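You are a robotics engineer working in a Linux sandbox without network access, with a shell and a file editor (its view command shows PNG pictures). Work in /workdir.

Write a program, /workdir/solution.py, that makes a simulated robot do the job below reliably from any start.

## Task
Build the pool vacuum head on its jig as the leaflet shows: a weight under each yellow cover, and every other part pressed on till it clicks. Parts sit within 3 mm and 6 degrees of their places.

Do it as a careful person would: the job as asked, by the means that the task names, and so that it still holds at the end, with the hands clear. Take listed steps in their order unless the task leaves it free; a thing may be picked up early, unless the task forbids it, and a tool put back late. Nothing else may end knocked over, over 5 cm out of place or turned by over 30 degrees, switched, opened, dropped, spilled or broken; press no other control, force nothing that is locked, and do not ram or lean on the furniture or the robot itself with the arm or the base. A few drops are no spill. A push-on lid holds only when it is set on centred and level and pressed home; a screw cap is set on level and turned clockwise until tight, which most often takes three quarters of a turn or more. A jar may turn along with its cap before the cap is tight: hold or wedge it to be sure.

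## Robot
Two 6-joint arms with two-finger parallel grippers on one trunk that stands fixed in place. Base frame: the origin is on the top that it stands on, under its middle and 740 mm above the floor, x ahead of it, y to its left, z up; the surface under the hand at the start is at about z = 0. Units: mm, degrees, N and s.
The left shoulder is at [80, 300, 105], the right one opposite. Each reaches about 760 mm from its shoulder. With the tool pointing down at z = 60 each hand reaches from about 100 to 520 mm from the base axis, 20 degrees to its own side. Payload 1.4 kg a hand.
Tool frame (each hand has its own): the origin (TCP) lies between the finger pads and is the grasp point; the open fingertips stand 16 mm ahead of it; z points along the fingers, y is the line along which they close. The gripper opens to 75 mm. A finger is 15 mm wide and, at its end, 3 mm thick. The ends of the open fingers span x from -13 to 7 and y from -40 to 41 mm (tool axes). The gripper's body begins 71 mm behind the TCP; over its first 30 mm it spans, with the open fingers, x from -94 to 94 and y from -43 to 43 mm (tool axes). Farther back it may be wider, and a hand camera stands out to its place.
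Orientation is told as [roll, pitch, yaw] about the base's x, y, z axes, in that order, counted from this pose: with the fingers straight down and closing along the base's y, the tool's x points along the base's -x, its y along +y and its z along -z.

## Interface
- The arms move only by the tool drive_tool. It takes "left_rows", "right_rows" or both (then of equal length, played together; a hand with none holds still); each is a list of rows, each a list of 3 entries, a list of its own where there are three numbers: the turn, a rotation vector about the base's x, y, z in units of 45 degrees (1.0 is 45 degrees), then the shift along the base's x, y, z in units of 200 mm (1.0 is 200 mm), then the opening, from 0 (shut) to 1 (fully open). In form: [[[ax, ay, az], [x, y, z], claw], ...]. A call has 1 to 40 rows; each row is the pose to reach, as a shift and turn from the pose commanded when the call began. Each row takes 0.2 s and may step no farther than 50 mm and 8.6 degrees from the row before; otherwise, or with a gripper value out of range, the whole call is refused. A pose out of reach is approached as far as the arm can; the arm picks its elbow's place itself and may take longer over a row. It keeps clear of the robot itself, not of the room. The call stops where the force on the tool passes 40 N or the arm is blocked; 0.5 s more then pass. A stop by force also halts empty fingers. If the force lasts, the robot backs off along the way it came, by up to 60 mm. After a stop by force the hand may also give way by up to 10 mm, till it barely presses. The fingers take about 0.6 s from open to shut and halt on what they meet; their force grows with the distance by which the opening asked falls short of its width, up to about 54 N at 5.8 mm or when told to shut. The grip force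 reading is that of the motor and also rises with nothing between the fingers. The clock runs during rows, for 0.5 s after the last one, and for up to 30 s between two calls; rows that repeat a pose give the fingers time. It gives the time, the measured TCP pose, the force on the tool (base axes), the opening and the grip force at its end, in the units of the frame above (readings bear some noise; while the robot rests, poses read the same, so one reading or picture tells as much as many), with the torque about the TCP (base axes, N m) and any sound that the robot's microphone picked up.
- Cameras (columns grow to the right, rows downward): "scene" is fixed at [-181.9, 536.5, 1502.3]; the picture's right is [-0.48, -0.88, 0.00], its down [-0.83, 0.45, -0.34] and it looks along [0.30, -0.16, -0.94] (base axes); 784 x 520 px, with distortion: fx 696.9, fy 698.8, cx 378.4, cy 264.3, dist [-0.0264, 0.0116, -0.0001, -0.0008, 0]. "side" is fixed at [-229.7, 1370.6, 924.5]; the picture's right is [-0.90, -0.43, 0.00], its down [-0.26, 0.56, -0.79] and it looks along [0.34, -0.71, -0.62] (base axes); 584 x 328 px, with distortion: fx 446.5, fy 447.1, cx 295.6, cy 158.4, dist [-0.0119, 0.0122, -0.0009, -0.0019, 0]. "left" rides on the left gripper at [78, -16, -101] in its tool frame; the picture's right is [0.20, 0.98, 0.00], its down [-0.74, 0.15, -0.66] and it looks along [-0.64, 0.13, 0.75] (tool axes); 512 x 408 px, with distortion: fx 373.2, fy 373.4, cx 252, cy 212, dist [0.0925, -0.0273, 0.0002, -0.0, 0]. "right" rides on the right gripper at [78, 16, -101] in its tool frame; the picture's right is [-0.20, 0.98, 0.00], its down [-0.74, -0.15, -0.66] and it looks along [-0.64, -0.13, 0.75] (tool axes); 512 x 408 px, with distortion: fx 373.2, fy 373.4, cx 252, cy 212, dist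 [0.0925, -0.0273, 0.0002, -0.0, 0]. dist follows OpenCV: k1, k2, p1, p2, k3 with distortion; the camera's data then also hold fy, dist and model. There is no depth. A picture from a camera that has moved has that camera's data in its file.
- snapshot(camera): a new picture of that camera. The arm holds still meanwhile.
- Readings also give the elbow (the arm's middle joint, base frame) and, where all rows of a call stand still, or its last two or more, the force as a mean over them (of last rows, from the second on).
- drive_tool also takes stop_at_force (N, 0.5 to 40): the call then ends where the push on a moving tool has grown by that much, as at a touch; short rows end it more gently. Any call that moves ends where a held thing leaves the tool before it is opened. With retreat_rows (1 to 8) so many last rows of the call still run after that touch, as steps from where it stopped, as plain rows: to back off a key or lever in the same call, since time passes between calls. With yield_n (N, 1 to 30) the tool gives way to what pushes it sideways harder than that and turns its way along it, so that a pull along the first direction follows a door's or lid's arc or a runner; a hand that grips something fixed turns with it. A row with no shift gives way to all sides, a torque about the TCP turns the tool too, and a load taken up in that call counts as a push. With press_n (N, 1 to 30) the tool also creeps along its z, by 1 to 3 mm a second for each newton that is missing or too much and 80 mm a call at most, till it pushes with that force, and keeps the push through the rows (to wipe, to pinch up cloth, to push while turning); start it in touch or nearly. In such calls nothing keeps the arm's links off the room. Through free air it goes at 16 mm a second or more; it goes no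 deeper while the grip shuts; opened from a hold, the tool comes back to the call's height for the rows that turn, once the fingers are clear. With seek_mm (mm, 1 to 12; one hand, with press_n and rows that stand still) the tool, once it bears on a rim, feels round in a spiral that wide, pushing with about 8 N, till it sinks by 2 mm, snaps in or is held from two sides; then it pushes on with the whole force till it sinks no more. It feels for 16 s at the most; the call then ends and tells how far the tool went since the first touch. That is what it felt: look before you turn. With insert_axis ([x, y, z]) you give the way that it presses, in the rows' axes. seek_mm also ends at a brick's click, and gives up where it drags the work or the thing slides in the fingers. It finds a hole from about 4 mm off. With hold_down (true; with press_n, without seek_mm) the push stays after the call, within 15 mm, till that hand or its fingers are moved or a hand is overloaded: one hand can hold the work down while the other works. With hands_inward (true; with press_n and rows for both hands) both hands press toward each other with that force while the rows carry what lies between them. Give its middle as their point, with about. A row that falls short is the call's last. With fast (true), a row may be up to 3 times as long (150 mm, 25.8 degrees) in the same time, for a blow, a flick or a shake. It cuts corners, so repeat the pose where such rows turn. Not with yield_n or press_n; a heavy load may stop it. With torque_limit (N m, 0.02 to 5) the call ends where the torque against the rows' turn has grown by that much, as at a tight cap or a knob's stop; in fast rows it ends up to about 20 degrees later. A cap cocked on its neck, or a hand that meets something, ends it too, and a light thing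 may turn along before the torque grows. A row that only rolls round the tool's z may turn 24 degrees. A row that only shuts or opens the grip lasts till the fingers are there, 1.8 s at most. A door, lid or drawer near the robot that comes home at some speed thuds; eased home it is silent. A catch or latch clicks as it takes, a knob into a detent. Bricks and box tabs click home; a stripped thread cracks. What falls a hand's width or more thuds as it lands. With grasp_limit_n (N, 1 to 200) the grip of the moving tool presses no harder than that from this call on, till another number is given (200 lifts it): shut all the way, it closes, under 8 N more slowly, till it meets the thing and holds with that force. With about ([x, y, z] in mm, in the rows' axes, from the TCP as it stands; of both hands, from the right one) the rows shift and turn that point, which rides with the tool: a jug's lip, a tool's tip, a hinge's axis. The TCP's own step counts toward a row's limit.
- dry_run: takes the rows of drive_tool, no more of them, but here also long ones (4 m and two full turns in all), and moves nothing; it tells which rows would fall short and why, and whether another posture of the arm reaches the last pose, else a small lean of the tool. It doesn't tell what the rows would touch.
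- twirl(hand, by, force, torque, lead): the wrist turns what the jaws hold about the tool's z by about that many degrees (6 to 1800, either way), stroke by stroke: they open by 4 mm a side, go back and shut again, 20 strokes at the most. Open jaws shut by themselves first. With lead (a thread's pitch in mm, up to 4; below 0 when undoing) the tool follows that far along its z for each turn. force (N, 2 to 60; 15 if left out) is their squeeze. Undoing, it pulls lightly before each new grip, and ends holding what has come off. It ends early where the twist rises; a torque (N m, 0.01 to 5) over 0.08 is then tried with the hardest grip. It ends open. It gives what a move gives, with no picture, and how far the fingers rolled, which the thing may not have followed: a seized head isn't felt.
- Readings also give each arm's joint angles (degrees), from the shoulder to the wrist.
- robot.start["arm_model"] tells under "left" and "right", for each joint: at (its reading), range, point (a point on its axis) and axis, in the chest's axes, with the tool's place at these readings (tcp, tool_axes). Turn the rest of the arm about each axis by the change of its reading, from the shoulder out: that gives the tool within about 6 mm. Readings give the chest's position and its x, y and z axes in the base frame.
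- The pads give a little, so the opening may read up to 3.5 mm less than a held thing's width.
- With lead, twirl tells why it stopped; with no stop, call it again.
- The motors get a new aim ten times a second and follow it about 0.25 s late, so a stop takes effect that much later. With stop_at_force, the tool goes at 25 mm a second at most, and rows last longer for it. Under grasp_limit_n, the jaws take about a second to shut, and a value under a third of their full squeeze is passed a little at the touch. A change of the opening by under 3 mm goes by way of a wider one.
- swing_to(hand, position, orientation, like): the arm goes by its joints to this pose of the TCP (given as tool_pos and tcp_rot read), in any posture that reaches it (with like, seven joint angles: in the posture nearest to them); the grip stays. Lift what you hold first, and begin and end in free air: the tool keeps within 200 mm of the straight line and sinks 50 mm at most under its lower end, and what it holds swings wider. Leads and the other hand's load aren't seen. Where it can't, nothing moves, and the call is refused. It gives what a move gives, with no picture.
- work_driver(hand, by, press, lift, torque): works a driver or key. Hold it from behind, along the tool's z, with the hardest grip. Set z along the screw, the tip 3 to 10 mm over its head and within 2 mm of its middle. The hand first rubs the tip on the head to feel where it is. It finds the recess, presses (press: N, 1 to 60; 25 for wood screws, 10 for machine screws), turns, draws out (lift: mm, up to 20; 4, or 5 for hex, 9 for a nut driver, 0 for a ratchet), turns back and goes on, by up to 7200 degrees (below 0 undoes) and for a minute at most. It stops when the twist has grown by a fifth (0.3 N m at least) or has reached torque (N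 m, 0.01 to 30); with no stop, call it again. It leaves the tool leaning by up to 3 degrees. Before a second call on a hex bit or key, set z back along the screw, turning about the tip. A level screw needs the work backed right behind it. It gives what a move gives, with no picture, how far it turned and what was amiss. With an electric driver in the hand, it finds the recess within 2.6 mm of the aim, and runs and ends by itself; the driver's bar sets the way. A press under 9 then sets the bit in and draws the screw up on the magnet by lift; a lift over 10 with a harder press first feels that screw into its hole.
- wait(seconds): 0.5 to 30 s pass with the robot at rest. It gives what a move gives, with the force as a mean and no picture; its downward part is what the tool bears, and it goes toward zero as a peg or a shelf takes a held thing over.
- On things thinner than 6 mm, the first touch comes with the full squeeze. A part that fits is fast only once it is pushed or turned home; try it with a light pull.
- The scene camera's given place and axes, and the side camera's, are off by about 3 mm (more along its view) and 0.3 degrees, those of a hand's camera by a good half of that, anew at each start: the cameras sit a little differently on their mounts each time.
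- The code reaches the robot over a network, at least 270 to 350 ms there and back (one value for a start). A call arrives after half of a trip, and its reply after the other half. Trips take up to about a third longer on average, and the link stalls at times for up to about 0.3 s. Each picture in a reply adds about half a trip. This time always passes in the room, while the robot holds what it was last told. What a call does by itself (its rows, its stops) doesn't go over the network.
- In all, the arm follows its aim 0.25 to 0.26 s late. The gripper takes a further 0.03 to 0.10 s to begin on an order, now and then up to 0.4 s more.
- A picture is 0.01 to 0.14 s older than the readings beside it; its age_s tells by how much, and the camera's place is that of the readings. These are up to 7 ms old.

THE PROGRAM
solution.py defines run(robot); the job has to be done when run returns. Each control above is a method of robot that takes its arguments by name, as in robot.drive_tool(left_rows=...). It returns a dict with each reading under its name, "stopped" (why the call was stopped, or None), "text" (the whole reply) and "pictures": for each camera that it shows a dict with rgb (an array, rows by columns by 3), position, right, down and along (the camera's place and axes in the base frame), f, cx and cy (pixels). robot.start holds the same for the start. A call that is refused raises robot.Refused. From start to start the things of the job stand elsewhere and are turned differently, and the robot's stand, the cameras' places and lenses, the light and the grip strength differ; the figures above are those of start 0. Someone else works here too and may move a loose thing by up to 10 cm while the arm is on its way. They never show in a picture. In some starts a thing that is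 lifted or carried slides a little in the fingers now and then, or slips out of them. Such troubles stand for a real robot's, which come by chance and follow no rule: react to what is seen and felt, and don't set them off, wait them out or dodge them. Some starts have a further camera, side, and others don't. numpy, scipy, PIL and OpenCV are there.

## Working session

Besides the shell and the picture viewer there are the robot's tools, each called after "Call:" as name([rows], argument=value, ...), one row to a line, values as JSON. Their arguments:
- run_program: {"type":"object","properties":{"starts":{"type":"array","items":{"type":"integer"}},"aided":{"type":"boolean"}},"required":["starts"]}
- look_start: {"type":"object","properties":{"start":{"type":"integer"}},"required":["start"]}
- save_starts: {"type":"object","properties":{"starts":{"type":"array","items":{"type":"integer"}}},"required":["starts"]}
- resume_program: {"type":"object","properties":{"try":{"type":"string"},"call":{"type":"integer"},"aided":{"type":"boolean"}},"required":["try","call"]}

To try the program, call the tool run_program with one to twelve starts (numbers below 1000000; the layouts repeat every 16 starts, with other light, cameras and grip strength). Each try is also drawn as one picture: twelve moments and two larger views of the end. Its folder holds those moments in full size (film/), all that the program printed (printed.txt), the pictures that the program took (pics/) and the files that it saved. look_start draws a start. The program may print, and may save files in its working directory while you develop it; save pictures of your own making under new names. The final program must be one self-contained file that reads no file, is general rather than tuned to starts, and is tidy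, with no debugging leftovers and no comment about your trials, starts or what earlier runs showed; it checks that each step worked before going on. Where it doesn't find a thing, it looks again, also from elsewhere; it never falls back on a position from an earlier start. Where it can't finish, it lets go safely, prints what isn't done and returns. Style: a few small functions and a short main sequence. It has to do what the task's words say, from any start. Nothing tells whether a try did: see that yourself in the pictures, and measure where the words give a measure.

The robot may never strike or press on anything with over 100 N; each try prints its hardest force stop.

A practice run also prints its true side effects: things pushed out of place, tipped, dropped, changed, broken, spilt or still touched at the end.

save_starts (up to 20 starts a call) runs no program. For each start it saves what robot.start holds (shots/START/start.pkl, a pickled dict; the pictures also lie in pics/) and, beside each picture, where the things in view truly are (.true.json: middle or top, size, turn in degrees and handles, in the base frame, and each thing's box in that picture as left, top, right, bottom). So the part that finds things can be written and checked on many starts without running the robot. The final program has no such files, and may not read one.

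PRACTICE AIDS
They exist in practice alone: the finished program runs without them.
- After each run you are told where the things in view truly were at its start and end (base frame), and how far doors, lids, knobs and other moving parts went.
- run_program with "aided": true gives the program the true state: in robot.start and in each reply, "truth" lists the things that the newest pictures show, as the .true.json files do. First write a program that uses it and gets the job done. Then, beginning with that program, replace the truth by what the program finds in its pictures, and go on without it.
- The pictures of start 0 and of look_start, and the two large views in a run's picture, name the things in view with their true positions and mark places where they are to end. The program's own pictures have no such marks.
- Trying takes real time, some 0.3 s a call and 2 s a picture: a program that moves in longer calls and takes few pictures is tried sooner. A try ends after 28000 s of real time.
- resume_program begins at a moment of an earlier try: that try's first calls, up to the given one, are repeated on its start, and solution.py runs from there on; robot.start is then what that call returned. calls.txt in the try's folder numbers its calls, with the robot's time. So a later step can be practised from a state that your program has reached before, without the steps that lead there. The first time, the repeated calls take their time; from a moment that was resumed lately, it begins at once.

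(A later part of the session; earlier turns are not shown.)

```bash
cd /workdir; cat src/p1.py src/p2.py src/p3.py
```

```text
"""Builds the pool vacuum head on its jig with the left arm, in the leaflet's order.

The scene camera finds the base plate and the loose parts. The hand camera calibrates the arm
on the plate, guides every grasp and lines each held part up with its seat. Lengths are in mm,
angles in degrees, and poses are 4 x 4 matrices.
"""
import os

os.environ.setdefault('OMP_NUM_THREADS', '1')
os.environ.setdefault('OPENBLAS_NUM_THREADS', '1')

import re
from collections import Counter
from contextlib import suppress
from dataclasses import dataclass
from functools import lru_cache
from itertools import product, repeat

import cv2
import numpy as np
from numpy.linalg import inv, norm
from scipy import fft
from scipy.optimize import least_squares
from scipy.spatial import ConvexHull
from scipy.spatial.transform import Rotation


# ---------------------------------------------------------------- poses

def shift(x=0., y=0., z=0.):
    T = np.tile(np.eye(4), np.broadcast(x, y, z).shape + (1, 1))
    T[..., 0, 3], T[..., 1, 3], T[..., 2, 3] = x, y, z
    return T


def turn(x=0., y=0., z=0.):
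    """The pose turned by a rotation vector."""
    vectors = np.stack(np.broadcast_arrays(x, y, z), -1)
    T = np.tile(np.eye(4), vectors.shape[:-1] + (1, 1))
    matrices = Rotation.from_rotvec(vectors.reshape(-1, 3), degrees=True).as_matrix()
    T[..., :3, :3] = matrices.reshape(vectors.shape + (3,))
    return T


def nudge(v):
    return shift(*v[:3]) @ turn(*v[3:])


def twist(T):
    """Shift and rotation vector of a pose; the inverse of nudge."""
    return np.concatenate([T[..., :3, 3], Rotation.from_matrix(T[..., :3, :3]).as_rotvec(degrees=True)], -1)


def apply(T, points):
    return np.asarray(points, float) @ np.swapaxes(T[..., :3, :3], -1, -2) + (T[:3, 3] if T.ndim == 2 else T[..., None, :3, 3])


def unit(v):
    return v / np.maximum(norm(v, axis=-1, keepdims=True), 1e-9)


def apart(A, B):
    return norm(A[..., :3, 3] - B[..., :3, 3], axis=-1)


def angle(A, B):
    return np.degrees(np.arccos(np.clip(((A[..., :3, :3] * B[..., :3, :3]).sum((-1, -2)) - 1) / 2, -1, 1)))


def belief(*spreads):
    """Information matrix of a pose whose twist is known to within these spreads."""
    return np.diag(1 / np.square(spreads, dtype=float))


ORIGIN = np.eye(4)
DOWN = turn(y=180)


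# ---------------------------------------------------------------- shapes

BLUE, WOOD, YELLOW, STEEL, WHITE, DARK, TABLE, METAL, BLACK = range(9)
PAINT = np.array([[65, 135, 215], [175, 135, 85], [215, 180, 35], [112, 115, 120], [225, 222, 215],
                  [84, 87, 93], [148, 150, 148], [180, 180, 185], [55, 55, 55]], float)


def box(*sides):
    """Corners of a box; each side is a length about zero or a (from, to) pair."""
    return np.array(list(product(*[(-s / 2, s / 2) if np.isscalar(s) else s for s in sides])), float)


def lathe(*profile, axis=2, facets=28):
    """Points of a solid of revolution with this (radius, height) profile."""
    around = np.arange(facets) * 2 * np.pi / facets
    return np.roll([[r * np.cos(a), r * np.sin(a), h] for r, h in profile for a in around], axis + 1, 1)


class Hull:
    """A convex solid. Its edges are sampled as (point, direction, normal, normal)."""

    def __init__(self, points):
        hull = ConvexHull(points)
        self.planes = np.unique(hull.equations.round(5), axis=0)
        self.points = points[hull.vertices]
        self.middle = (points.max(0) + points.min(0)) / 2
        self.radius = norm(points - self.middle, axis=1).max()
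        edges = []
        for face, (corners, neighbours) in enumerate(zip(hull.simplices, hull.neighbors)):
            for k, other in enumerate(neighbours):
                n1, n2 = hull.equations[face, :3], hull.equations[other, :3]
                if other > face and n1 @ n2 < .9999:
                    a, b = points[np.delete(corners, k)]
                    count = max(1, int(norm(b - a) / 2))
                    edges += [[a + (b - a) * (i + .5) / count, unit(b - a), n1, n2] for i in range(count)]
        self.edges = np.array(edges)

    def span(self, origin, rays):
        """Where rays enter and leave the solid, and through which faces."""
        slope = rays @ self.planes[:, :3].T
        t = -(self.planes[:, :3] @ origin + self.planes[:, 3]) / np.where(abs(slope) < 1e-9, 1e-9, slope)
        enter, leave = np.where(slope <= -1e-9, t, -1e9), np.where(slope > -1e-9, t, 1e9)
        return enter.max(1), leave.min(1), enter.argmax(1), leave.argmin(1)


class Shape:
    """Painted convex solids, each given as (paint, points, points of a hole, ...)."""

    def __init__(self, *solids):
        self.solids = [(paint, Hull(body), [Hull(h) for h in holes]) for paint, body, *holes in solids]
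        self.edges = np.concatenate([h.edges for _, body, holes in self.solids for h in [body] + holes])
        self.points = np.concatenate([body.points for _, body, _ in self.solids])
        self.radius = norm(self.points, axis=1).max()

    def cast(self, origin, rays, up):
        """Depth, paint and shading of what each ray hits."""
        depth, paints, shades = np.full(len(rays), 1e9), np.full(len(rays), TABLE), np.ones(len(rays))
        for paint, body, holes in self.solids:
            to = body.middle - origin
            near = np.flatnonzero((rays @ to) ** 2 > to @ to - body.radius ** 2)
            if not len(near):
                continue
            t, end, face, _ = body.span(origin, rays[near])
            shade = .72 + .28 * body.planes[face, :3] @ up
            for hole in holes:
                enter, leave, _, face = hole.span(origin, rays[near])
                through = (enter <= t) & (t < leave)
                t, shade = np.where(through, leave, t), np.where(through, .5 - .2 * hole.planes[face, :3] @ up, shade)
            hit = (0 < t) & (t < end) & (t < depth[near])
            depth[near[hit]], paints[near[hit]], shades[near[hit]] = t[hit], paint, shade[hit]
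        return depth, paints, shades


def trace(scene, origin, rays):
    """Depth, colour, paint and index of what rays hit among (shape, pose) pairs."""
    depth, colour = np.full(len(rays), 1e9), np.tile(PAINT[TABLE], (len(rays), 1))
    paints, which = np.full(len(rays), TABLE), np.full(len(rays), -1)
    for index, (shape, X) in enumerate(scene):
        t, paint, shade = shape.cast(apply(inv(X), origin), rays @ X[:3, :3], X[2, :3])
        hit = t < depth
        depth[hit], paints[hit], which[hit] = t[hit], paint[hit], index
        colour[hit] = PAINT[paint[hit]] * shade[hit, None]
    return depth, colour, paints, which


# ---------------------------------------------------------------- the kit, measured from the middle of the plate's top

PLATE_TOP = 25
POCKETS = [(0, y) for y in (-136, -74, 74, 136)]
WINDOWS = [(x, y) for x in (58, -58) for y in (-145, -50, 50, 145)]
RING, YOKE = (-14, 0), (56, 0)


def clips(x, y, inner, height, slot, floor, foot):
    """A pair of forks that take an axle."""
    solids = []
    for side in (-1, 1):
        solids.append(box(2 * slot, (inner, inner + 6), (0, floor)) * [1, side, 1])
        prong = (slot, 0), (slot, height - 1.8), (slot + 1.4, height), (foot - 2.7, height), (foot, 0)
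        solids += [np.array([[a * end, b * side, z] for a, z in prong for b in (inner, inner + 6)]) for end in (-1, 1)]
    return [(BLUE, solid + [x, y, 0]) for solid in solids]


def plate_shape():
    slab = np.concatenate([lathe((12, -4), (12, 0)) + corner for corner in box(156, 336, (0,))])
    holes = [box(37, 16.4, (-4.01, .01)) + [x, y, 0] for x, y in WINDOWS] + [lathe((15.8, -4.01), (15.8, .01)) + [*RING, 0]]
    ring = lathe((23.5, 0), (23.5, 17.3)), lathe((19.5, 15.9), (20.4, 17.31)), lathe((19.5, -.01), (19.5, 15.91))
    rims = [(BLUE, box(62.2, 34.2, (0, 3.4)) + [x, y, 0], box(58.2, 30.2, (-.01, 3.41)) + [x, y, 0]) for x, y in POCKETS]
    forks = [solid for x, y in WINDOWS for solid in clips(x, y, 8, 16.2, 4.1, 5.6, 12.8)]
    return Shape((BLUE, slab, *holes), (BLUE, *[p + [*RING, 0] for p in ring]), *rims, *forks, *clips(*YOKE, 12, 22.2, 4.6, 8.6, 14.7))


PLATE = plate_shape()
JIG = Shape((WOOD, box(204, 396, (-25, -12))),
            *[(WOOD, box(x, y, (-12, 2)) * [a, b, 1])
              for x, y in (((90.5, 101), (90, 120)), ((45, 75), (180.5, 192))) for a in (-1, 1) for b in (-1, 1)])
RACK = Shape((WOOD, box(222, 132, (0, 9))))
NEST = Shape((WOOD, box(54, 66, (0, 8))), (WOOD, box(32, 36, (8, 18))))
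LEAFLET = Shape((WHITE, apply(turn(y=-59), box((0, 297), 420, (0, 2)))))
BESIDE_JIG = (RACK, (70, 326)), (NEST, (164, 196)), (LEAFLET, (220, -30))
WALL = Shape((TABLE, box((415, 500), (-900, 900), (-25, 900))))


@dataclass(eq=False)
class Grip:
    """The tool's pose in a part's frame. A grip that does not suit the seat serves to move the part."""
    pose: np.ndarray
    width: float
    cost: float
    suits_seat: bool = True


@dataclass(eq=False)
class Kind:
    """A kind of part. Its frame is at its middle, turned as it sits on the plate."""
    name: str
    shape: Shape
    seats: list        # (x, y, z) on the plate
    twins: np.ndarray  # turns that leave the part as it was
    rests: list        # (turn, yaws) in which it can lie; the first is the one in which it goes on
    grips: list
    entry: float       # height over its seat from which it can touch the plate
    steady: int = 1    # in how many of its rests it may be put down
    least: float = .45  # likeness under which a find is not believed
    clicks: bool = True

    def twin(self, X, like):
        """The same pose of the part as X, told so that it is turned most like another."""
        return X @ self.twins[angle(X @ self.twins, like).argmin()]

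    def height(self, X):
        return -(self.shape.points @ X[2, :3]).min()


def pinch(x, z, tilt, heading=0):
    """The tool coming down on a point, tilted about the line along which it closes, with its tips 5 mm past it."""
    return turn(z=heading) @ shift(x, 0, z) @ turn(y=tilt) @ DOWN @ shift(z=-11)


def block_grips(length, width, height):
    """The fingertips stay 6 mm above the block's underside. Tilted far back, the camera would not see the seat."""
    levels = {t: 6 - height / 2 + 5 * np.cos(np.radians(t)) + 5.5 * abs(np.sin(np.radians(t))) for t in range(-55, 41, 5)}
    return ([Grip(pinch(x, z, t), width, abs(t) / 8 + abs(x) / 2, t >= -25) for t, z in levels.items() for x in (0, -12, 12)]
            + [Grip(pinch(0, z, t, 90), length, abs(t) / 8 + length ** 3 / 15000, t >= -25) for t, z in levels.items()])


def wheel_grips():
    """A wheel goes on held by its sides, with the fingertips clear of the clips."""
    tread = [Grip(pinch(0, 0, t, 90) @ shift(z=-back), 38, abs(t) / 12 + back, False)
             for t in range(-120, 121, 4) for back in (0, 4) if abs(t) >= 10 * back]
    return [Grip(turn(y=fine) @ pinch(0, 15.5, 0), 14, 0) for fine in (0, 1.3, 2.7)] + tread


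def handle_grips():
    """The handle goes on held between its buttons, and tilted so that the hand camera sees its pin."""
    between_buttons = [Grip(pinch(0, 38, t, h), 28, abs(t - 15) / 5 + abs(h - 90) / 5) for t in (10, 15, 20) for h in (65, 78, 90, 102, 115)]
    on_top = [Grip(pinch(0, 54, t, h), 28, abs(t) / 20, False) for t in range(-60, 61, 10) for h in range(0, 180, 15)]
    below = [Grip(pinch(0, z, side * t, h), 28, 5, False) for z in (15, -15) for h in range(0, 180, 15)
             for side in (-1, 1) for t in range(45, 136, 15)]
    return between_buttons + on_top + below


def both_sides(*profile, facets=28):
    return lathe(*[(r, side * h) for r, h in profile for side in (-1, 1)], axis=1, facets=facets)


HALF, WHOLE = range(0, 180, 15), range(0, 360, 30)
ENDS = turn(z=[0, 180])
WEIGHT = Kind('weight', Shape((STEEL, box(56, 28, 14))),
              [(x, y, 7) for x, y in POCKETS], np.r_[ENDS, ENDS @ turn(x=180)],
              [(ORIGIN, HALF), (turn(x=90), HALF)], block_grips(56, 28, 14), 4, clicks=False)
COVER = Kind('cover', Shape((YELLOW, box(70, 42, 18), box(64, 36, (-9.01, 6)))),
             [(x, y, 9) for x, y in POCKETS], ENDS,
             [(ORIGIN, HALF), (turn(x=180), HALF), (turn(x=90), range(0, 360, 15)), (turn(y=90), range(0, 360, 15))],
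             block_grips(70, 42, 18) + [Grip(pinch(0, 0, t), 42, 10, False) for t in (*range(-180, -59, 15), *range(60, 180, 15))], 5, steady=3)
WHEEL = Kind('wheel', Shape((WHITE, both_sides((19.2, 5), (17.2, 7))), (DARK, both_sides((12, 7.1))), (METAL, both_sides((3.5, 14.7), facets=16))),
             [(x, y, 9) for x, y in WINDOWS], (ENDS[:, None] @ turn(y=np.arange(0, 360, 4))).reshape(-1, 4, 4),
             [(ORIGIN, HALF), (turn(x=60), WHOLE)], wheel_grips(), 24, steady=2)
CUFF = Kind('hose cuff', Shape((WHITE, lathe((19.2, -12.5), (19.2, 33.5)), lathe((15.8, -34), (15.8, 33.51))),
                               (WHITE, lathe((24.2, -17.5), (24.2, -12.5)), lathe((15.8, -34), (15.8, 33.51))),
                               (WHITE, lathe((18.5, -33.5), (18.5, -17.5)), lathe((15.8, -34), (15.8, 33.51)))),
            [(*RING, 36.4)], turn(z=np.arange(0, 360, 10)),
            [(ORIGIN, [0]), (turn(y=96), range(0, 360, 20)), (turn(x=180), [0])],
            [Grip(pinch(0, 14, t), 38, abs(t) / 10, abs(t) < 70) for t in range(-180, 180, 10)], 16, steady=2)
HANDLE = Kind('handle', Shape((DARK, lathe((13.7, -34.2), (14.7, -32.6), (14.7, 62.3), (13, 66.3))), (BLACK, lathe((10.6, 60), (10.6, 66.5))),
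                              (DARK, box(19.7, 22.9, (-67.6, -32.5))), (METAL, both_sides((4, 19.8), facets=16) - [0, 0, 55.3]),
                              (WHITE, both_sides((4, 17.2), facets=16) + [0, 0, 39.3])),
              [(*YOKE, 67.8)], ENDS,
              [(ORIGIN, range(0, 180, 30)), (turn(y=90), range(0, 360, 10)), (turn(y=65), range(0, 360, 10))], handle_grips(), 22, steady=2, least=.3)
KINDS = WEIGHT, COVER, WHEEL, CUFF, HANDLE


@dataclass(eq=False)
class Part:
    kind: Kind
    pose: np.ndarray
    likeness: float = 1
    found: np.ndarray = None  # where a picture first showed it
    measured: bool = False    # by the hand camera
    picture: object = None    # the scene camera's last picture of it


# ---------------------------------------------------------------- a height map of the bench

class Relief:
    CORNER, STEP, SIZE = np.array([-500, -600]), 2, (700, 900)

    def __init__(self, things, ground=None):
        self.heights = np.zeros(self.SIZE, np.float32) if ground is None else ground.heights.copy()
        self.widened = {}
        for shape, X in things:
            for _, body, _ in shape.solids:
                corners = np.stack(self.cells(apply(X, body.points)), -1)
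                (x0, y0), (x1, y1) = corners.min(0), corners.max(0) + 1
                points = np.stack(np.meshgrid(range(x0, x1), range(y0, y1), [0], indexing='ij'), -1) * self.STEP + [*self.CORNER, 0]
                sky = apply(X, body.middle) + [0, 0, 1e5]
                rays = unit(points.reshape(-1, 3) - sky)
                enter, leave, _, _ = body.span(apply(inv(X), sky), rays @ X[:3, :3])
                tops = np.where(enter < leave, sky[2] + enter * rays[:, 2], 0).reshape(x1 - x0, y1 - y0)
                self.heights[x0:x1, y0:y1] = np.maximum(self.heights[x0:x1, y0:y1], tops)

    def cells(self, points):
        cells = np.clip(np.rint((points[..., :2] - self.CORNER) / self.STEP).astype(int), 0, np.subtract(self.SIZE, 1))
        return cells[..., 0], cells[..., 1]

    def at(self, points, radius=0):
        """The greatest height within a radius of each point."""
        if radius not in self.widened:
            cells = int(radius / self.STEP)
            square = cv2.dilate(self.heights, np.ones((3, 3)), iterations=round(.4 * cells))
            self.widened[radius] = cv2.dilate(square, cv2.getStructuringElement(cv2.MORPH_CROSS, (3, 3)), iterations=round(.6 * cells))
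        return self.widened[radius][self.cells(points)]


# ---------------------------------------------------------------- cameras, and fitting a shape's edges to a picture

def white_balanced(rgb):
    logs = np.log(rgb[::4, ::4].reshape(-1, 3) + 10)
    casts = logs - logs.mean(1, keepdims=True)
    greys = casts[(np.ptp(casts, axis=1) < .25) & (logs.min(1) > np.log(90)) & (logs.max(1) < np.log(255))]
    return rgb / np.exp(np.median(np.r_[greys, np.zeros((500, 3), np.float32)], 0))


class Camera:
    """A picture with its lens and pose. Screens are known things in view; blind pixels show nothing of use."""

    def __init__(self, picture):
        self.rgb = white_balanced(picture['rgb'].astype(np.float32))
        self.smooth = cv2.GaussianBlur(self.rgb, (0, 0), .6)
        self.focal = np.array([picture['f'], picture.get('fy', picture['f'])])
        self.centre = np.array([picture['cx'], picture['cy']])
        self.dist = np.array(picture.get('dist', np.zeros(5)), float)
        self.pose = shift(*picture['position'])
        self.pose[:3, :3] = Rotation.from_matrix(np.c_[picture['right'], picture['down'], picture['along']]).as_matrix()
        self.level = np.median(np.log(self.rgb + 10))
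        self.screens, self.blind = [], np.zeros(self.rgb.shape[:2], np.uint8)

    @property
    def eye(self):
        return self.pose[:3, 3]

    def project(self, points):
        local = (points - self.eye) @ self.pose[:3, :3]
        x = np.clip(local[..., :2] / np.maximum(local[..., 2:], 1), -1.2, 1.2)
        r2, xy = (x ** 2).sum(-1, keepdims=True), x[..., :1] * x[..., 1:]
        k1, k2, p1, p2, k3 = self.dist
        x = x * (1 + r2 * (k1 + r2 * (k2 + r2 * k3))) + 2 * xy * [p1, p2] + (r2 + 2 * x ** 2) * [p2, p1]
        return x * self.focal + self.centre

    def colours(self, pixels, image=None):
        image = self.smooth if image is None else image
        return cv2.remap(image, pixels.astype(np.float32), None, cv2.INTER_LINEAR, borderMode=cv2.BORDER_REPLICATE)

    def shows(self, points):
        pixels = self.project(points).round().astype(int)
        inner = np.clip(pixels, 4, np.subtract(self.blind.shape[::-1], 5))
        return (pixels == inner).all(-1) & (self.blind[inner[..., 1], inner[..., 0]] == 0)

    def blind_to(self, points):
        cv2.fillConvexPoly(self.blind, cv2.convexHull(self.project(points).round().astype(np.int32)), 1)


@dataclass
class Edges:
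    """Visible edge points of a shape, with the colour step to expect across each."""
    points: np.ndarray
    along: np.ndarray
    steps: np.ndarray
    grey: np.ndarray


def visible_edges(camera, shape, X, others, bold):
    points, vectors = apply(X, shape.edges[:, 0]), shape.edges[:, 1:] @ X[:3, :3].T
    rays = unit(points - camera.eye)
    slope, facing_a, facing_b = (vectors * rays[:, None]).sum(2).T
    sharp = (vectors[:, 1] * vectors[:, 2]).sum(1) < .85
    keep = np.flatnonzero((sharp | (facing_a * facing_b < 0)) & (abs(slope) < .95) & camera.shows(points))
    rays, distance = rays[keep], norm(points[keep] - camera.eye, axis=1)
    aside = unit(np.cross(rays, vectors[keep, 0])) * 1.2 / camera.focal[0]
    traced = trace([(shape, X), *others, *camera.screens], camera.eye, unit(np.r_[rays + aside, rays - aside]))
    depth, colour, paint, which = [a.reshape(2, len(keep), *a.shape[1:]) for a in traced]
    colour *= np.where(depth > distance + 2.5, .8, 1)[..., None]
    step = colour[0] - colour[1]
    grey = np.isin(paint, (WHITE, STEEL, METAL, TABLE)).all(0)
    step = np.where((grey & (paint[0] != paint[1]))[:, None], np.copysign(30, step[:, :1]), step)
    slack = np.where(sharp[keep], 3, 12) + distance * .012
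    good = (depth.min(0) > distance - slack) & ((abs(depth - distance) < slack) & (which == 0)).any(0) & (norm(step, axis=1) > 15)
    if bold:
        good &= (paint != BLUE).any(0)
    return Edges(shape.edges[keep[good], 0], shape.edges[keep[good], 1], unit(step[good]), grey[good])


def seek_edges(camera, edges, X, reach):
    """Looks across each edge point for its step; gives the normals, the offsets found and their weights."""
    points = apply(X, edges.points)
    pixels = camera.project(points)
    normals = unit(camera.project(points + .1 * unit(np.cross(points - camera.eye, edges.along @ X[:3, :3].T))) - pixels)
    offsets = np.arange(-reach - 2, reach + 3)
    across = pixels[:, None] + offsets[:, None] * normals[:, None]
    profile = sum(camera.colours(across + side * normals[:, None, ::-1] * [1, -1]) for side in (-1.5, 0, 1.5)) / 3
    profile = (profile * edges.steps[:, None]).sum(2)
    rise = profile[:, 2:] - profile[:, :-2]
    rise = np.where(edges.grey[:, None], np.maximum(rise, -.7 * rise), rise)
    before, at, after, offsets = rise[:, :-2], rise[:, 1:-1], rise[:, 2:], offsets[2:-2]
    merit = np.where((at >= before) & (at > after) & (at > 3), np.sqrt(abs(at)) * np.exp(-.8 * (offsets / reach) ** 2), 0)
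    best = np.arange(len(points)), merit.argmax(1)
    before, at, after, found = before[best], at[best], after[best], merit[best] > 0
    fine = np.where(found, .5 * (before - after) / np.minimum(before - 2 * at + after, -1e-6), 0)
    return normals, offsets[best[1]] + fine, np.clip(at / 25, 0, 1) * found


def fit(camera, shape, X, prior, others=(), reaches=(8, 5, 3, 2), anchor=None):
    """Refines the pose X, held to the anchor by the prior; also gives the share of edges that agree."""
    anchor = X if anchor is None else anchor
    for reach in reaches:
        edges = visible_edges(camera, shape, X, others, bold=reach > 4)
        if len(edges.points) < 12:
            return X, 0
        for _ in range(3):
            normals, offsets, weights = seek_edges(camera, edges, X, reach)
            found = camera.project(apply(X, edges.points)) + offsets[:, None] * normals
            for _ in range(3):
                points = apply(X, edges.points)
                error = ((found - camera.project(points)) * normals).sum(1)
                local = (points - camera.eye) @ camera.pose[:3, :3]
                pull = np.c_[normals, -(normals * local[:, :2]).sum(1) / local[:, 2]] * camera.focal[0] / local[:, 2:]
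                pull = pull @ camera.pose[:3, :3].T @ X[:3, :3]
                slopes = np.c_[pull, np.radians(np.cross(edges.points, pull))]
                weighted = slopes.T * .3 * weights / (1 + (4 * error / reach) ** 2)
                X = X @ nudge(np.linalg.solve(weighted @ slopes + prior, weighted @ error - prior @ twist(inv(anchor) @ X)))
    _, offsets, weights = seek_edges(camera, edges, X, 2)
    return X, np.mean(weights * (abs(offsets) < 1.2))
```

```bash
cd /workdir; cat src/p4.py src/p5.py
```

```text
# ---------------------------------------------------------------- finding parts in a picture

GRAIN = 1.6  # mm to a pixel of the patches that are compared


def tints(rgb):
    """Log brightness, warmth, and how yellow and how otherwise coloured each pixel is."""
    red, green, blue = np.moveaxis(np.log(rgb + 10), -1, 0)
    warmth = red - blue
    yellow = np.clip((np.minimum(warmth, warmth - 2.2 * (red - green)) - .45) / .3, 0, 1)
    return (red + green + blue) / 3, warmth, yellow, np.clip((abs(warmth + .04) - .22) / .14, 0, 1) * (1 - yellow)


def contours(rgb):
    """Four channels that tell the direction of edges, with and without their sign, whatever the light."""
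    light, warmth, yellow, coloured = tints(rgb)
    light, warmth = [cv2.Sobel(a, -1, 1, 0) / 8 + 1j * cv2.Sobel(a, -1, 0, 1) / 8 for a in (light, warmth / 2)]
    signed = .7 * light / np.hypot(abs(light), .06) * (1 - cv2.dilate(yellow + coloured, np.ones((3, 3))))
    plain = (light ** 2 + warmth ** 2) / (abs(light) ** 2 + abs(warmth) ** 2 + .04 ** 2)
    return np.array([signed.real, signed.imag, plain.real, plain.imag], np.float32)


def sight_lines(azimuth, elevation, distance, reach):
    """A square of vectors from the eye, across the line of sight."""
    steps = np.arange(-int(reach / GRAIN), int(reach / GRAIN) + 1) * GRAIN
    axes = (turn(z=azimuth) @ turn(y=elevation))[:3, :3].T
    return axes[0] * distance - steps[:, None] * axes[1] - steps[:, None, None] * axes[2]


def tone(rgb, level):
    """How much brighter than the bench each grey pixel is; yellow counts as bright."""
    light, _, yellow, coloured = tints(rgb)
    return np.clip(light - level, -1, .5) * (1 - yellow - coloured) + yellow


def picture_of(shape, X, eye, lines):
    """How a shape would look along these lines, with its contact shadow: the layers that likeness compares."""
    _, colour, _, which = trace([(shape, X)], eye, unit(lines.reshape(-1, 3)))
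    inside = (which == 0).reshape(lines.shape[:2]).astype(np.float32)
    rgb = colour.reshape(lines.shape) * (1 - .45 * cv2.GaussianBlur(inside, (0, 0), 3) * (1 - inside))[..., None]
    rgb = cv2.GaussianBlur(rgb.astype(np.float32), (0, 0), .7)
    lines, tones, around = contours(rgb), tone(rgb, tints(PAINT[TABLE])[0]), cv2.dilate(inside, np.ones((5, 5)))
    return np.array([*lines, (lines ** 2).sum(0), around, tones, tones ** 2, cv2.dilate(around, np.ones((7, 7))),
                     inside / (inside.sum() + 1)], np.float16)


@lru_cache(maxsize=30)
def templates(kind, elevation, distance):
    lines = sight_lines(0, elevation, distance, kind.shape.radius * distance / (distance - kind.shape.radius / 2) + 7)
    eye = -lines[len(lines) // 2, len(lines) // 2]
    poses = [(index, turn(z=yaw) @ rest) for index, (rest, yaws) in enumerate(kind.rests) for yaw in yaws]
    return poses, np.array([picture_of(kind.shape, X, eye, lines) for _, X in poses])


def bearing(camera, point):
    """Azimuth, elevation and distance of the line of sight to a point."""
    line = point - camera.eye
    return np.degrees(np.arctan2(line[1], line[0])), np.degrees(np.arcsin(-unit(line)[2])), norm(line)


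def evidence_of(camera, kind, lines):
    """What the camera shows along these lines, as spectra of the layers that likeness compares."""
    distance = norm(lines, axis=2).min()
    blur = .4 * GRAIN * camera.focal[0] / distance
    rgb = camera.colours(camera.project(camera.eye + lines), cv2.GaussianBlur(camera.rgb, (0, 0), blur) if blur > .5 else camera.rgb)
    clear = trace(camera.screens, camera.eye, unit(lines.reshape(-1, 3)))[0].reshape(rgb.shape[:2]) > distance + 30
    seen = cv2.erode((clear & camera.shows(camera.eye + lines)).astype(np.float32), np.ones((3, 3)))
    light, _, yellow, coloured = tints(rgb)
    bench = light[(seen > 0) & (yellow + coloured < .1)]
    level = np.median(np.r_[bench, np.full(max(1, light.size // 2 - len(bench)), camera.level)])
    found, tones = contours(cv2.GaussianBlur(rgb, (0, 0), .5)) * seen, tone(rgb, level) * seen
    wrong = cv2.erode(1 - yellow if kind is COVER else yellow + coloured, np.ones((4, 4))) * seen
    layers = np.array([*found, seen, (found ** 2).sum(0), tones, seen, tones ** 2, wrong], np.float32)
    return fft.rfft2(layers, [fft.next_fast_len(len(lines), True)] * 2)


def likeness(evidence, picture, places):
    """How well a picture matches the evidence at each place of a square; 1 is perfect."""
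    size, picture = [evidence.shape[1]] * 2, picture.astype(np.float32)
    products = evidence * fft.rfft2(picture, size).conj()
    sums = fft.irfft2(np.r_[[products[:4].sum(0)], products[4:]], size)[:, :places, :places]
    shared, expected, present, shared_tone, expected_tone, present_tone, miscoloured = sums
    least, least_tone = .7 * picture[[4, 7]].sum((1, 2))
    expected = np.maximum(expected, least)
    outline = shared / np.sqrt(expected * np.maximum(present, expected))
    return .6 * outline + .8 * shared_tone / (np.maximum(expected_tone, least_tone) + present_tone) - .8 * miscoloured


def search(camera, kind, point, reach, ground):
    """(likeness, pose) of the best place near a point for each way the kind can lie, best first."""
    azimuth, elevation, distance = bearing(camera, point)
    poses, pictures = templates(kind, 8 * round(elevation / 8), min(1.3 ** round(np.log(distance) / np.log(1.3)), 1000))
    margin = pictures.shape[-1] // 2
    lines = sight_lines(azimuth, elevation, distance, reach + margin * GRAIN)
    evidence, found = evidence_of(camera, kind, lines), []
    for (rest, X), picture in zip(poses, pictures):
        scores = likeness(evidence, picture, len(lines) - 2 * margin)
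        row, column = np.unravel_index(scores.argmax(), scores.shape)
        line, spot, X = lines[row + margin, column + margin], point, turn(z=azimuth) @ X
        corners = apply(X, kind.shape.points)
        foot = corners[corners[:, 2] < corners[:, 2].min() + 3].mean(0)
        for _ in range(2):
            spot = camera.eye + line * (ground.at(spot + foot) + kind.height(X) - camera.eye[2]) / min(line[2], -1)
        found.append((scores.max() - .05 * bool(rest), shift(*spot) @ X))
    return sorted(found, key=lambda item: -item[0])


def top_view(camera, plate, z, step=4):
    """Points of the bench on a level grid, their colours and which of them are seen."""
    x, y = np.meshgrid(np.arange(-30, plate[0, 3] + 375, step), np.arange(-230, plate[1, 3] + 570, step), indexing='ij')
    points = np.dstack([x, y, np.full(x.shape, z)])
    return points, camera.colours(camera.project(points)), camera.shows(points)


def change(before, camera, points):
    """How much two pictures differ at each point of a grid, and where both show it."""
    old, new = (np.log(one.colours(one.project(points)) + 10) - one.level for one in (before, camera))
    seen = before.shows(points) & camera.shows(points)
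    return abs(new - old).mean(-1) * seen, seen


def changed(before, camera, part):
    """Whether two pictures differ at a part's place; None where they do not both show it."""
    differences, seen = change(before, camera, apply(part.pose, np.r_[part.kind.shape.points, part.kind.shape.points / 2])[None])
    return differences.sum() > .06 * seen.sum() if seen.mean() > .4 else None


def spots(camera, plate, before):
    """(point, kinds) of whatever stands out as yellow, bright or dark, or is new since an earlier picture."""
    points, rgb, seen = top_view(camera, plate, 15)
    light, _, yellow, coloured = tints(rgb)
    grey = ((1 - yellow - coloured) * seen).astype(np.float32)
    usual = np.median(np.r_[light[grey > .9], camera.level])
    level = usual + cv2.GaussianBlur((light - usual).clip(-.3, .3) * grey, (0, 0), 14) / (cv2.GaussianBlur(grey, (0, 0), 14) + .05)
    contrast = (light - level) * grey
    novelty, _ = change(before or camera, camera, points)
    for sign, size, least, kinds in ((yellow * seen, 3, .3, [COVER]), (contrast, 1.5, .07, [WHEEL, CUFF]),
                                         (-contrast, 2, .09, [WEIGHT]), (-contrast, 2.5, .2, [HANDLE]), (novelty, 3, .1, KINDS)):
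        sign = cv2.GaussianBlur(np.maximum(sign, 0).astype(np.float32), (0, 0), size)
        peaks = (sign >= cv2.dilate(sign, np.ones((11, 11)))) & (sign > least)
        yield from ((point, kinds) for point in points[peaks])


def detect(camera, plate, ground, kinds, before):
    """Everything in the picture that could be a part of these kinds; the likelier if an earlier picture lacks it."""
    for point, likely in spots(camera, plate, before):
        for kind in likely:
            if kind in kinds:
                score, X = search(camera, kind, point, .8 * kind.shape.radius + 6, ground)[0]
                part = Part(kind, X, score, found=X, picture=before and camera)
                if before and score > .35 and changed(before, camera, part):
                    part.likeness += .2
                yield part


def overlap(camera, a, b):
    """Whether either part covers the other's middle in the picture."""
    return any(cv2.pointPolygonTest(cv2.convexHull(camera.project(apply(one.pose, one.kind.shape.points)).astype(np.float32)),
                                    camera.project(other.pose[:3, 3]).tolist(), False) >= 0 for one, other in ((a, b), (b, a)))


def find_plate(camera, guess, reach):
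    """Places the plate by its blue outline, within a reach of a guess, and then by its edges."""
    steps = np.arange(-reach - 210, reach + 210, 3) + 1.5
    grid = np.stack(np.meshgrid(steps, steps, [0], indexing='ij'), -1)[:, :, 0]
    inner = grid[reach // 3:-reach // 3, reach // 3:-reach // 3]
    outline = ((abs(inner) < [90, 180, 1]).all(2) & (norm(inner[:, :, None, :2] - np.array([*WINDOWS, RING]), axis=3).min(2) > 12))
    best = []
    for yaw in range(-15, 16, 2):
        points = apply(guess @ turn(z=yaw), grid)
        blue = ((tints(camera.colours(camera.project(points)))[1] < -.4) - .5) * camera.shows(points)
        scores = cv2.matchTemplate(blue.astype(np.float32), outline.astype(np.float32) - .5, cv2.TM_CCORR)
        offset = np.multiply(np.unravel_index(scores.argmax(), scores.shape), 3) - reach
        best.append((scores.max(), guess @ turn(z=yaw) @ shift(*offset)))
    return max(best, key=lambda item: item[0])[1]


def find_flat(camera, shape, guess):
    """Places something that lies on the table near a guess."""
    fits = [fit(camera, shape, guess @ shift(x, y), belief(20, 20, .1, .1, .1, 4), reaches=(10, 6, 4, 3, 2))
            for x, y in product((0, -18, 18), repeat=2)]
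    return max(fits, key=lambda found: found[1] - apart(found[0], guess) / 500)[0]


# ---------------------------------------------------------------- the arm

BASE = shift(60, 300, 105)
LIMITS = np.array([[-148, -88, 27, -88, 2, -118], [173, 118, 175, 88, 178, 118]])
FLANGE = shift(-44, 0, -166.3) @ DOWN
MOUNT = nudge([77.7, -16.2, -100.8, -34.3, -27.97, 74.69])
MASSES = (1.47, [0, 0, 132]), (.98, [125, 0, 51]), (.47, [5, 0, -44]), (.4, [5, 0, -5]), (.7, [-7, 0, -75])
GIVE = .05, .06, .6, .6  # degrees that joints two to five bend under 1 N m


class Setback(Exception):
    """A step that did not work, and may be tried again."""


def links(q):
    """Frames of the upper arm, forearm, wrist, knuckle, hand and tool at these joint angles."""
    q = np.moveaxis(q, -1, 0)
    upper = BASE @ turn(z=-q[0]) @ shift(x=20) @ turn(y=q[1])
    fore = upper @ shift(z=264) @ turn(y=q[2] - 90)
    wrist = fore @ shift(245, 0, 60) @ turn(y=q[3] - 90)
    knuckle = wrist @ shift(z=-74) @ turn(x=q[4] - 90)
    hand = knuckle @ turn(z=q[5])
    return upper, fore, wrist, knuckle, hand, hand @ FLANGE


def forward(q):
    return links(q)[-1]


def inverse(T):
    """Joint angles for a tool pose. Out of reach, the arm comes out stretched toward it."""
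    hand = inv(BASE) @ T @ inv(FLANGE)
    x, y, z = np.moveaxis(hand[..., :3, 3], -1, 0)
    azimuth = np.arctan2(y, x)
    R = turn(z=-np.degrees(azimuth)) @ hand
    pitch = np.arctan2(R[..., 0, 2], R[..., 2, 2])
    out, up = np.hypot(x, y) - 20 + 74 * np.sin(pitch), z + 74 * np.cos(pitch)
    upper, fore = 264, np.hypot(245, 60)
    bend = np.arccos(np.clip((out ** 2 + up ** 2 - upper ** 2 - fore ** 2) / (2 * upper * fore), -1, .9984))
    shoulder = np.arctan2(out, up) - np.arctan2(fore * np.sin(bend), upper + fore * np.cos(bend))
    elbow = bend + np.arctan2(60, 245)
    return np.degrees(np.stack([-azimuth, shoulder, elbow, pitch - shoulder - elbow + np.pi,
                                np.arccos(np.clip(R[..., 1, 2], -1, 1)), np.arctan2(R[..., 1, 0], R[..., 1, 1])], -1))


def camera_room(frames):
    """How much nearer to the upper arm the drive would let the hand camera come."""
    camera = (inv(frames[0]) @ frames[-1] @ [90, -16, -112, 1])[..., :3]
    camera[..., 2] -= np.clip(camera[..., 2], -60, 264)
    return norm((camera - [0, 10, 0]) * [1, .8, 1], axis=-1) - 58


def leeway(q):
    """How many degrees a posture is from what the arm cannot do."""
    return np.minimum(np.minimum(q - LIMITS[0], LIMITS[1] - q).min(-1), camera_room(links(q)) / 1.5)


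def within_limits(q, elbow=LIMITS[0, 2] + 2):
    """The nearest posture that is allowed. The elbow stays bent: a straight arm sways and misreads forces."""
    q = q + np.multiply.outer(np.maximum(elbow - q[..., 2], 0), [0, -.49, 1, -.51, 0, 0])
    return np.clip(q, LIMITS[0] + 2, LIMITS[1] - 2)


def sag(q):
    """How far the joints bend under the arm's weight, unseen by the motors."""
    frames, bends = links(q), np.zeros(q.shape)
    for joint, give in enumerate(GIVE):
        frame = frames[joint]
        moment = sum(mass * ((link @ [*at, 1])[..., :3] - frame[..., :3, 3]) for link, (mass, at) in zip(frames[joint:], MASSES[joint:]))
        bends[..., joint + 1] = give * 9.81e-3 * np.cross(moment, frame[..., :3, 0 if joint == 3 else 1])[..., 2]
    return bends


def between(postures, step):
    """Postures along straight joint moves, no more than a step apart."""
    return np.concatenate([np.linspace(a, b, int(abs(b - a).max() / step) + 2)[1:] for a, b in zip(postures, postures[1:])])


class Calibration:
    """Errors of the arm's stand (6), of its joints (5) and of the hand camera's mount (6)."""
    USUAL = np.array([0, 0, 0, 0, .7, 0, 0, 0, -2.4, 0, 0, 0, 0, 0, 0, 0, 0])
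    SPREAD = np.array([10, 10, 2, .5, .5, 2, .5, .5, 1.5, 2, 2, 1.3, 1.3, 1.3, .15, .15, .15])

    def __init__(self, errors=USUAL):
        self.stand = BASE @ nudge(errors[:6]) @ inv(BASE)
        self.offsets = np.r_[0, errors[6:11]]
        self.mount = nudge(errors[11:]) @ MOUNT

    def tool(self, q):
        return self.stand @ forward(q + self.offsets + sag(q))

    def joints(self, T):
        q = inverse(inv(self.stand) @ T)
        return q - self.offsets - sag(q)

    @classmethod
    def solve(cls, sights):
        """From pairs of joint readings and the camera's true pose."""
        joints, cameras = map(np.array, zip(*sights))

        def misfit(errors):
            trial = cls(errors)
            misses = twist(inv(trial.tool(joints)) @ cameras @ inv(trial.mount)) / [.5, .5, .5, .18, .18, .18]
            return np.r_[misses.ravel(), (errors - cls.USUAL) / cls.SPREAD]
        return cls(least_squares(misfit, cls.USUAL, loss='soft_l1').x)


FINGER = np.array([box(x, y, (z,)) for x, y, z in (((-1.8, 5.5), (0, 3.3), 16), ((-16.7, 7.2), (0, 4.2), 0),
                                                  ((-37.8, 8.1), (1.3, 10.4), -24), ((-62.7, 6.5), (3, 23.3), -50))])
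FINGER_DOTS = np.concatenate([np.linspace(a, b, 3, endpoint=False) for a, b in zip(FINGER, FINGER[1:])])
FINGER_DOTS = np.concatenate([FINGER_DOTS, (FINGER_DOTS[:, :2] + FINGER_DOTS[:, 2:]) / 2], 1).reshape(-1, 3)
HAND_DOTS = np.r_[list(product(range(-95, 1, 19), range(-45, 46, 18), (-58, -100))),
                  lathe((30, -130), (30, -165), (30, -195), facets=8) - [44, 0, 0],
                  apply(MOUNT, box(26, 26, (-25, 1))), [[20, -8, -90], [40, -12, -90]]]
LINK_DOTS = np.linspace([0, 0, 140], [0, 0, 264], 3), np.linspace([40, 0, 60], [245, 0, 60], 5), np.array([[0, 0, -40], [0, 0, -74]])
ROBOT = Shape((BLACK, lathe((60, 0), (60, 60), (40, 150))), (BLACK, lathe((35, 0), (35, 700))), (BLACK, box((-20, 480), (-400, -245), (0, 450))),
              (BLACK, box(78, 202, (0, 8)) + [60, -300, 0]), (BLACK, box(78, 202, (0, 8)) + [60, 300, 0]),
              (BLACK, lathe((48, 0), (52, 140)) + [60, 300, 0]))


@lru_cache(maxsize=None)
def fingers(gap):
    return Shape(*[(BLACK, (np.r_[a, b] + [0, gap / 2, 0]) * [1, side, 1]) for side in (1, -1) for a, b in zip(FINGER, FINGER[1:])])


class Arm:
    """The left arm. Its reading and command are poses as the motors know them; tool is the true pose."""

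    def __init__(self, robot):
        self.robot, self.calibration = robot, Calibration()
        self.note(robot.start)
        self.command, self.lead, self.purpose = self.reading, np.zeros(3), []
        self.opening, self.held, self.held_width, self.clicked = 75, None, 0, False

    def note(self, reply):
        roll, pitch, yaw = reply['left_tcp_rot']
        self.reading = shift(*reply['left_tool_pos']) @ turn(z=yaw) @ turn(y=pitch) @ turn(x=roll) @ DOWN
        self.gap = reply['left_finger_gap']

    @property
    def joints(self):
        return inverse(self.reading)

    @property
    def tool(self):
        return self.calibration.tool(self.joints)

    def steps_to(self, poses):
        return np.c_[twist(poses @ inv(self.command))[:, 3:], (poses - self.command)[:, :3, 3]]

    def play(self, poses, openings=None):
        """One call of the drive. A stop, a row that falls short or a lost part is a setback."""
        rows = [[(step[:3] / 45).tolist(), (step[3:] / 200).tolist(), float(np.clip(opening / 75, 0, 1))]
                for step, opening in zip(self.steps_to(np.array(poses)), openings or repeat(self.opening))]
        try:
            reply = self.robot.drive_tool(left_rows=rows)
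        except self.robot.Refused as why:
            raise Setback(why) from why
        self.note(reply)
        for sound in re.findall('snap|pop', str(reply.get('heard'))):
            self.clicked = sound == 'snap'
        short = any('out of reach' in key for key in reply)
        self.command = self.reading if reply['stopped'] or short else poses[-1]
        trouble = reply['stopped'] or (short and apart(self.reading, poses[-1]) > 20 and 'the arm falls short')
        if self.held and self.gap < self.held_width - 6:
            self.held, trouble = None, f'the {self.held.kind.name} slipped out'
        if trouble:
            raise Setback(trouble)

    def follow(self, postures):
        """Joint moves from posture to posture."""
        self.lead = np.zeros(3)
        path = forward(between([inverse(self.command), *postures], .25))
        while len(path):
            steps = self.steps_to(path)
            moves = np.diff(steps, axis=0, prepend=0)
            rows = np.cumsum(np.maximum(norm(moves[:, :3], axis=1) / 7.5, norm(moves[:, 3:], axis=1) / 42).clip(.025))
            count = np.argmax(np.r_[(rows > 38) | (norm(steps[:, :3], axis=1) > 160), True])
            marks = rows[count - 1] - np.r_[np.linspace(rows[count - 1], 0, int(rows[count - 1]) + 2)[1:-1], .2].clip(0, rows[count - 1])
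            self.play(path[[*np.searchsorted(rows, marks), count - 1]])
            path = path[count:]

    def move(self, T, stride=12):
        """Straight to a true pose; gives what the readings show to be missing."""
        aim = forward(within_limits(self.calibration.joints(T)))
        step = self.steps_to(forward(within_limits(inverse(shift(*self.lead) @ aim[None]))))[0]
        count = int(max(norm(step[:3]) / 5, norm(step[3:]) / stride)) + 1
        self.play([shift(*step[3:] * k / count) @ self.command @ turn(*self.command[:3, :3].T @ step[:3] * k / count)
                   for k in range(1, count + 1)])
        return (aim - self.reading)[:3, 3]

    def settle(self, T, tolerance=.7):
        """Moves to a pose, and lets the command lead by as much as the soft joints trail, unless the hand is blocked."""
        miss = np.full(3, np.inf)
        for _ in range(5):
            before, miss = miss, self.move(T)
            if norm(miss * [1, 1, .6]) < tolerance or norm(miss) > max(4, .8 * norm(before)):
                break
            self.lead = np.clip(self.lead + .7 * miss, -5, 5)
        return miss

    def set_jaws(self, *openings):
        self.opening = min(openings[-1], 75)
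        self.play([self.command] * len(openings), openings)

    def look(self):
        """The hand camera's picture, once the hand has come to rest."""
        for _ in range(3):
            camera = Camera(self.robot.snapshot(camera='left')['pictures']['left'])
            before, self.reading = self.reading, camera.pose @ inv(MOUNT)
            if apart(before, self.reading) < 1.5 and angle(before, self.reading) < .5:
                break
        camera.pose = self.tool @ self.calibration.mount
        camera.screens = [(fingers(round(self.gap)), self.tool)]
        camera.blind[360:] = 1
        return camera

    def look_from(self, name):
        """A fixed camera's picture, blind to the robot."""
        camera = Camera(self.robot.snapshot(camera=name)['pictures'][name])
        for _, body, _ in ROBOT.solids:
            camera.blind_to(np.concatenate(body.points + box(8, 8, (0,))[:, None]))
        frames = links(self.joints)
        for frame, dots in zip(frames, (np.r_[LINK_DOTS[0], [[0, 0, 0]]], *LINK_DOTS[1:])):
            camera.blind_to(apply(frame, np.concatenate(dots + box(84, 84, 84)[:, None])))
        camera.blind_to(apply(frames[-1], np.r_[HAND_DOTS, fingers(75).points]))
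        return camera

    def clearance(self, q, opening, relief, margin):
        """How far the arm and its load pass over a relief that is widened by a margin."""
        frames, tool = links(q), self.calibration.tool(q)
        finger = FINGER_DOTS + np.multiply.outer(opening, [[0, .5, 0]])
        groups = [(apply(tool, np.concatenate([finger, finger * [1, -1, 1]], -2)), 2, .5), (apply(tool, HAND_DOTS), 12, 3),
                  *[(apply(frame, dots), 40, 38) for frame, dots in zip(frames, LINK_DOTS)]]
        if self.held and margin > 0:
            groups.append((apply(tool @ self.held.pose, self.held.kind.shape.points), 2, 0))
        heights = [(dots[..., 2] - relief.at(dots, radius + margin)).min(-1) - below for dots, radius, below in groups]
        return np.min([*heights, camera_room(frames) + margin], 0)
```

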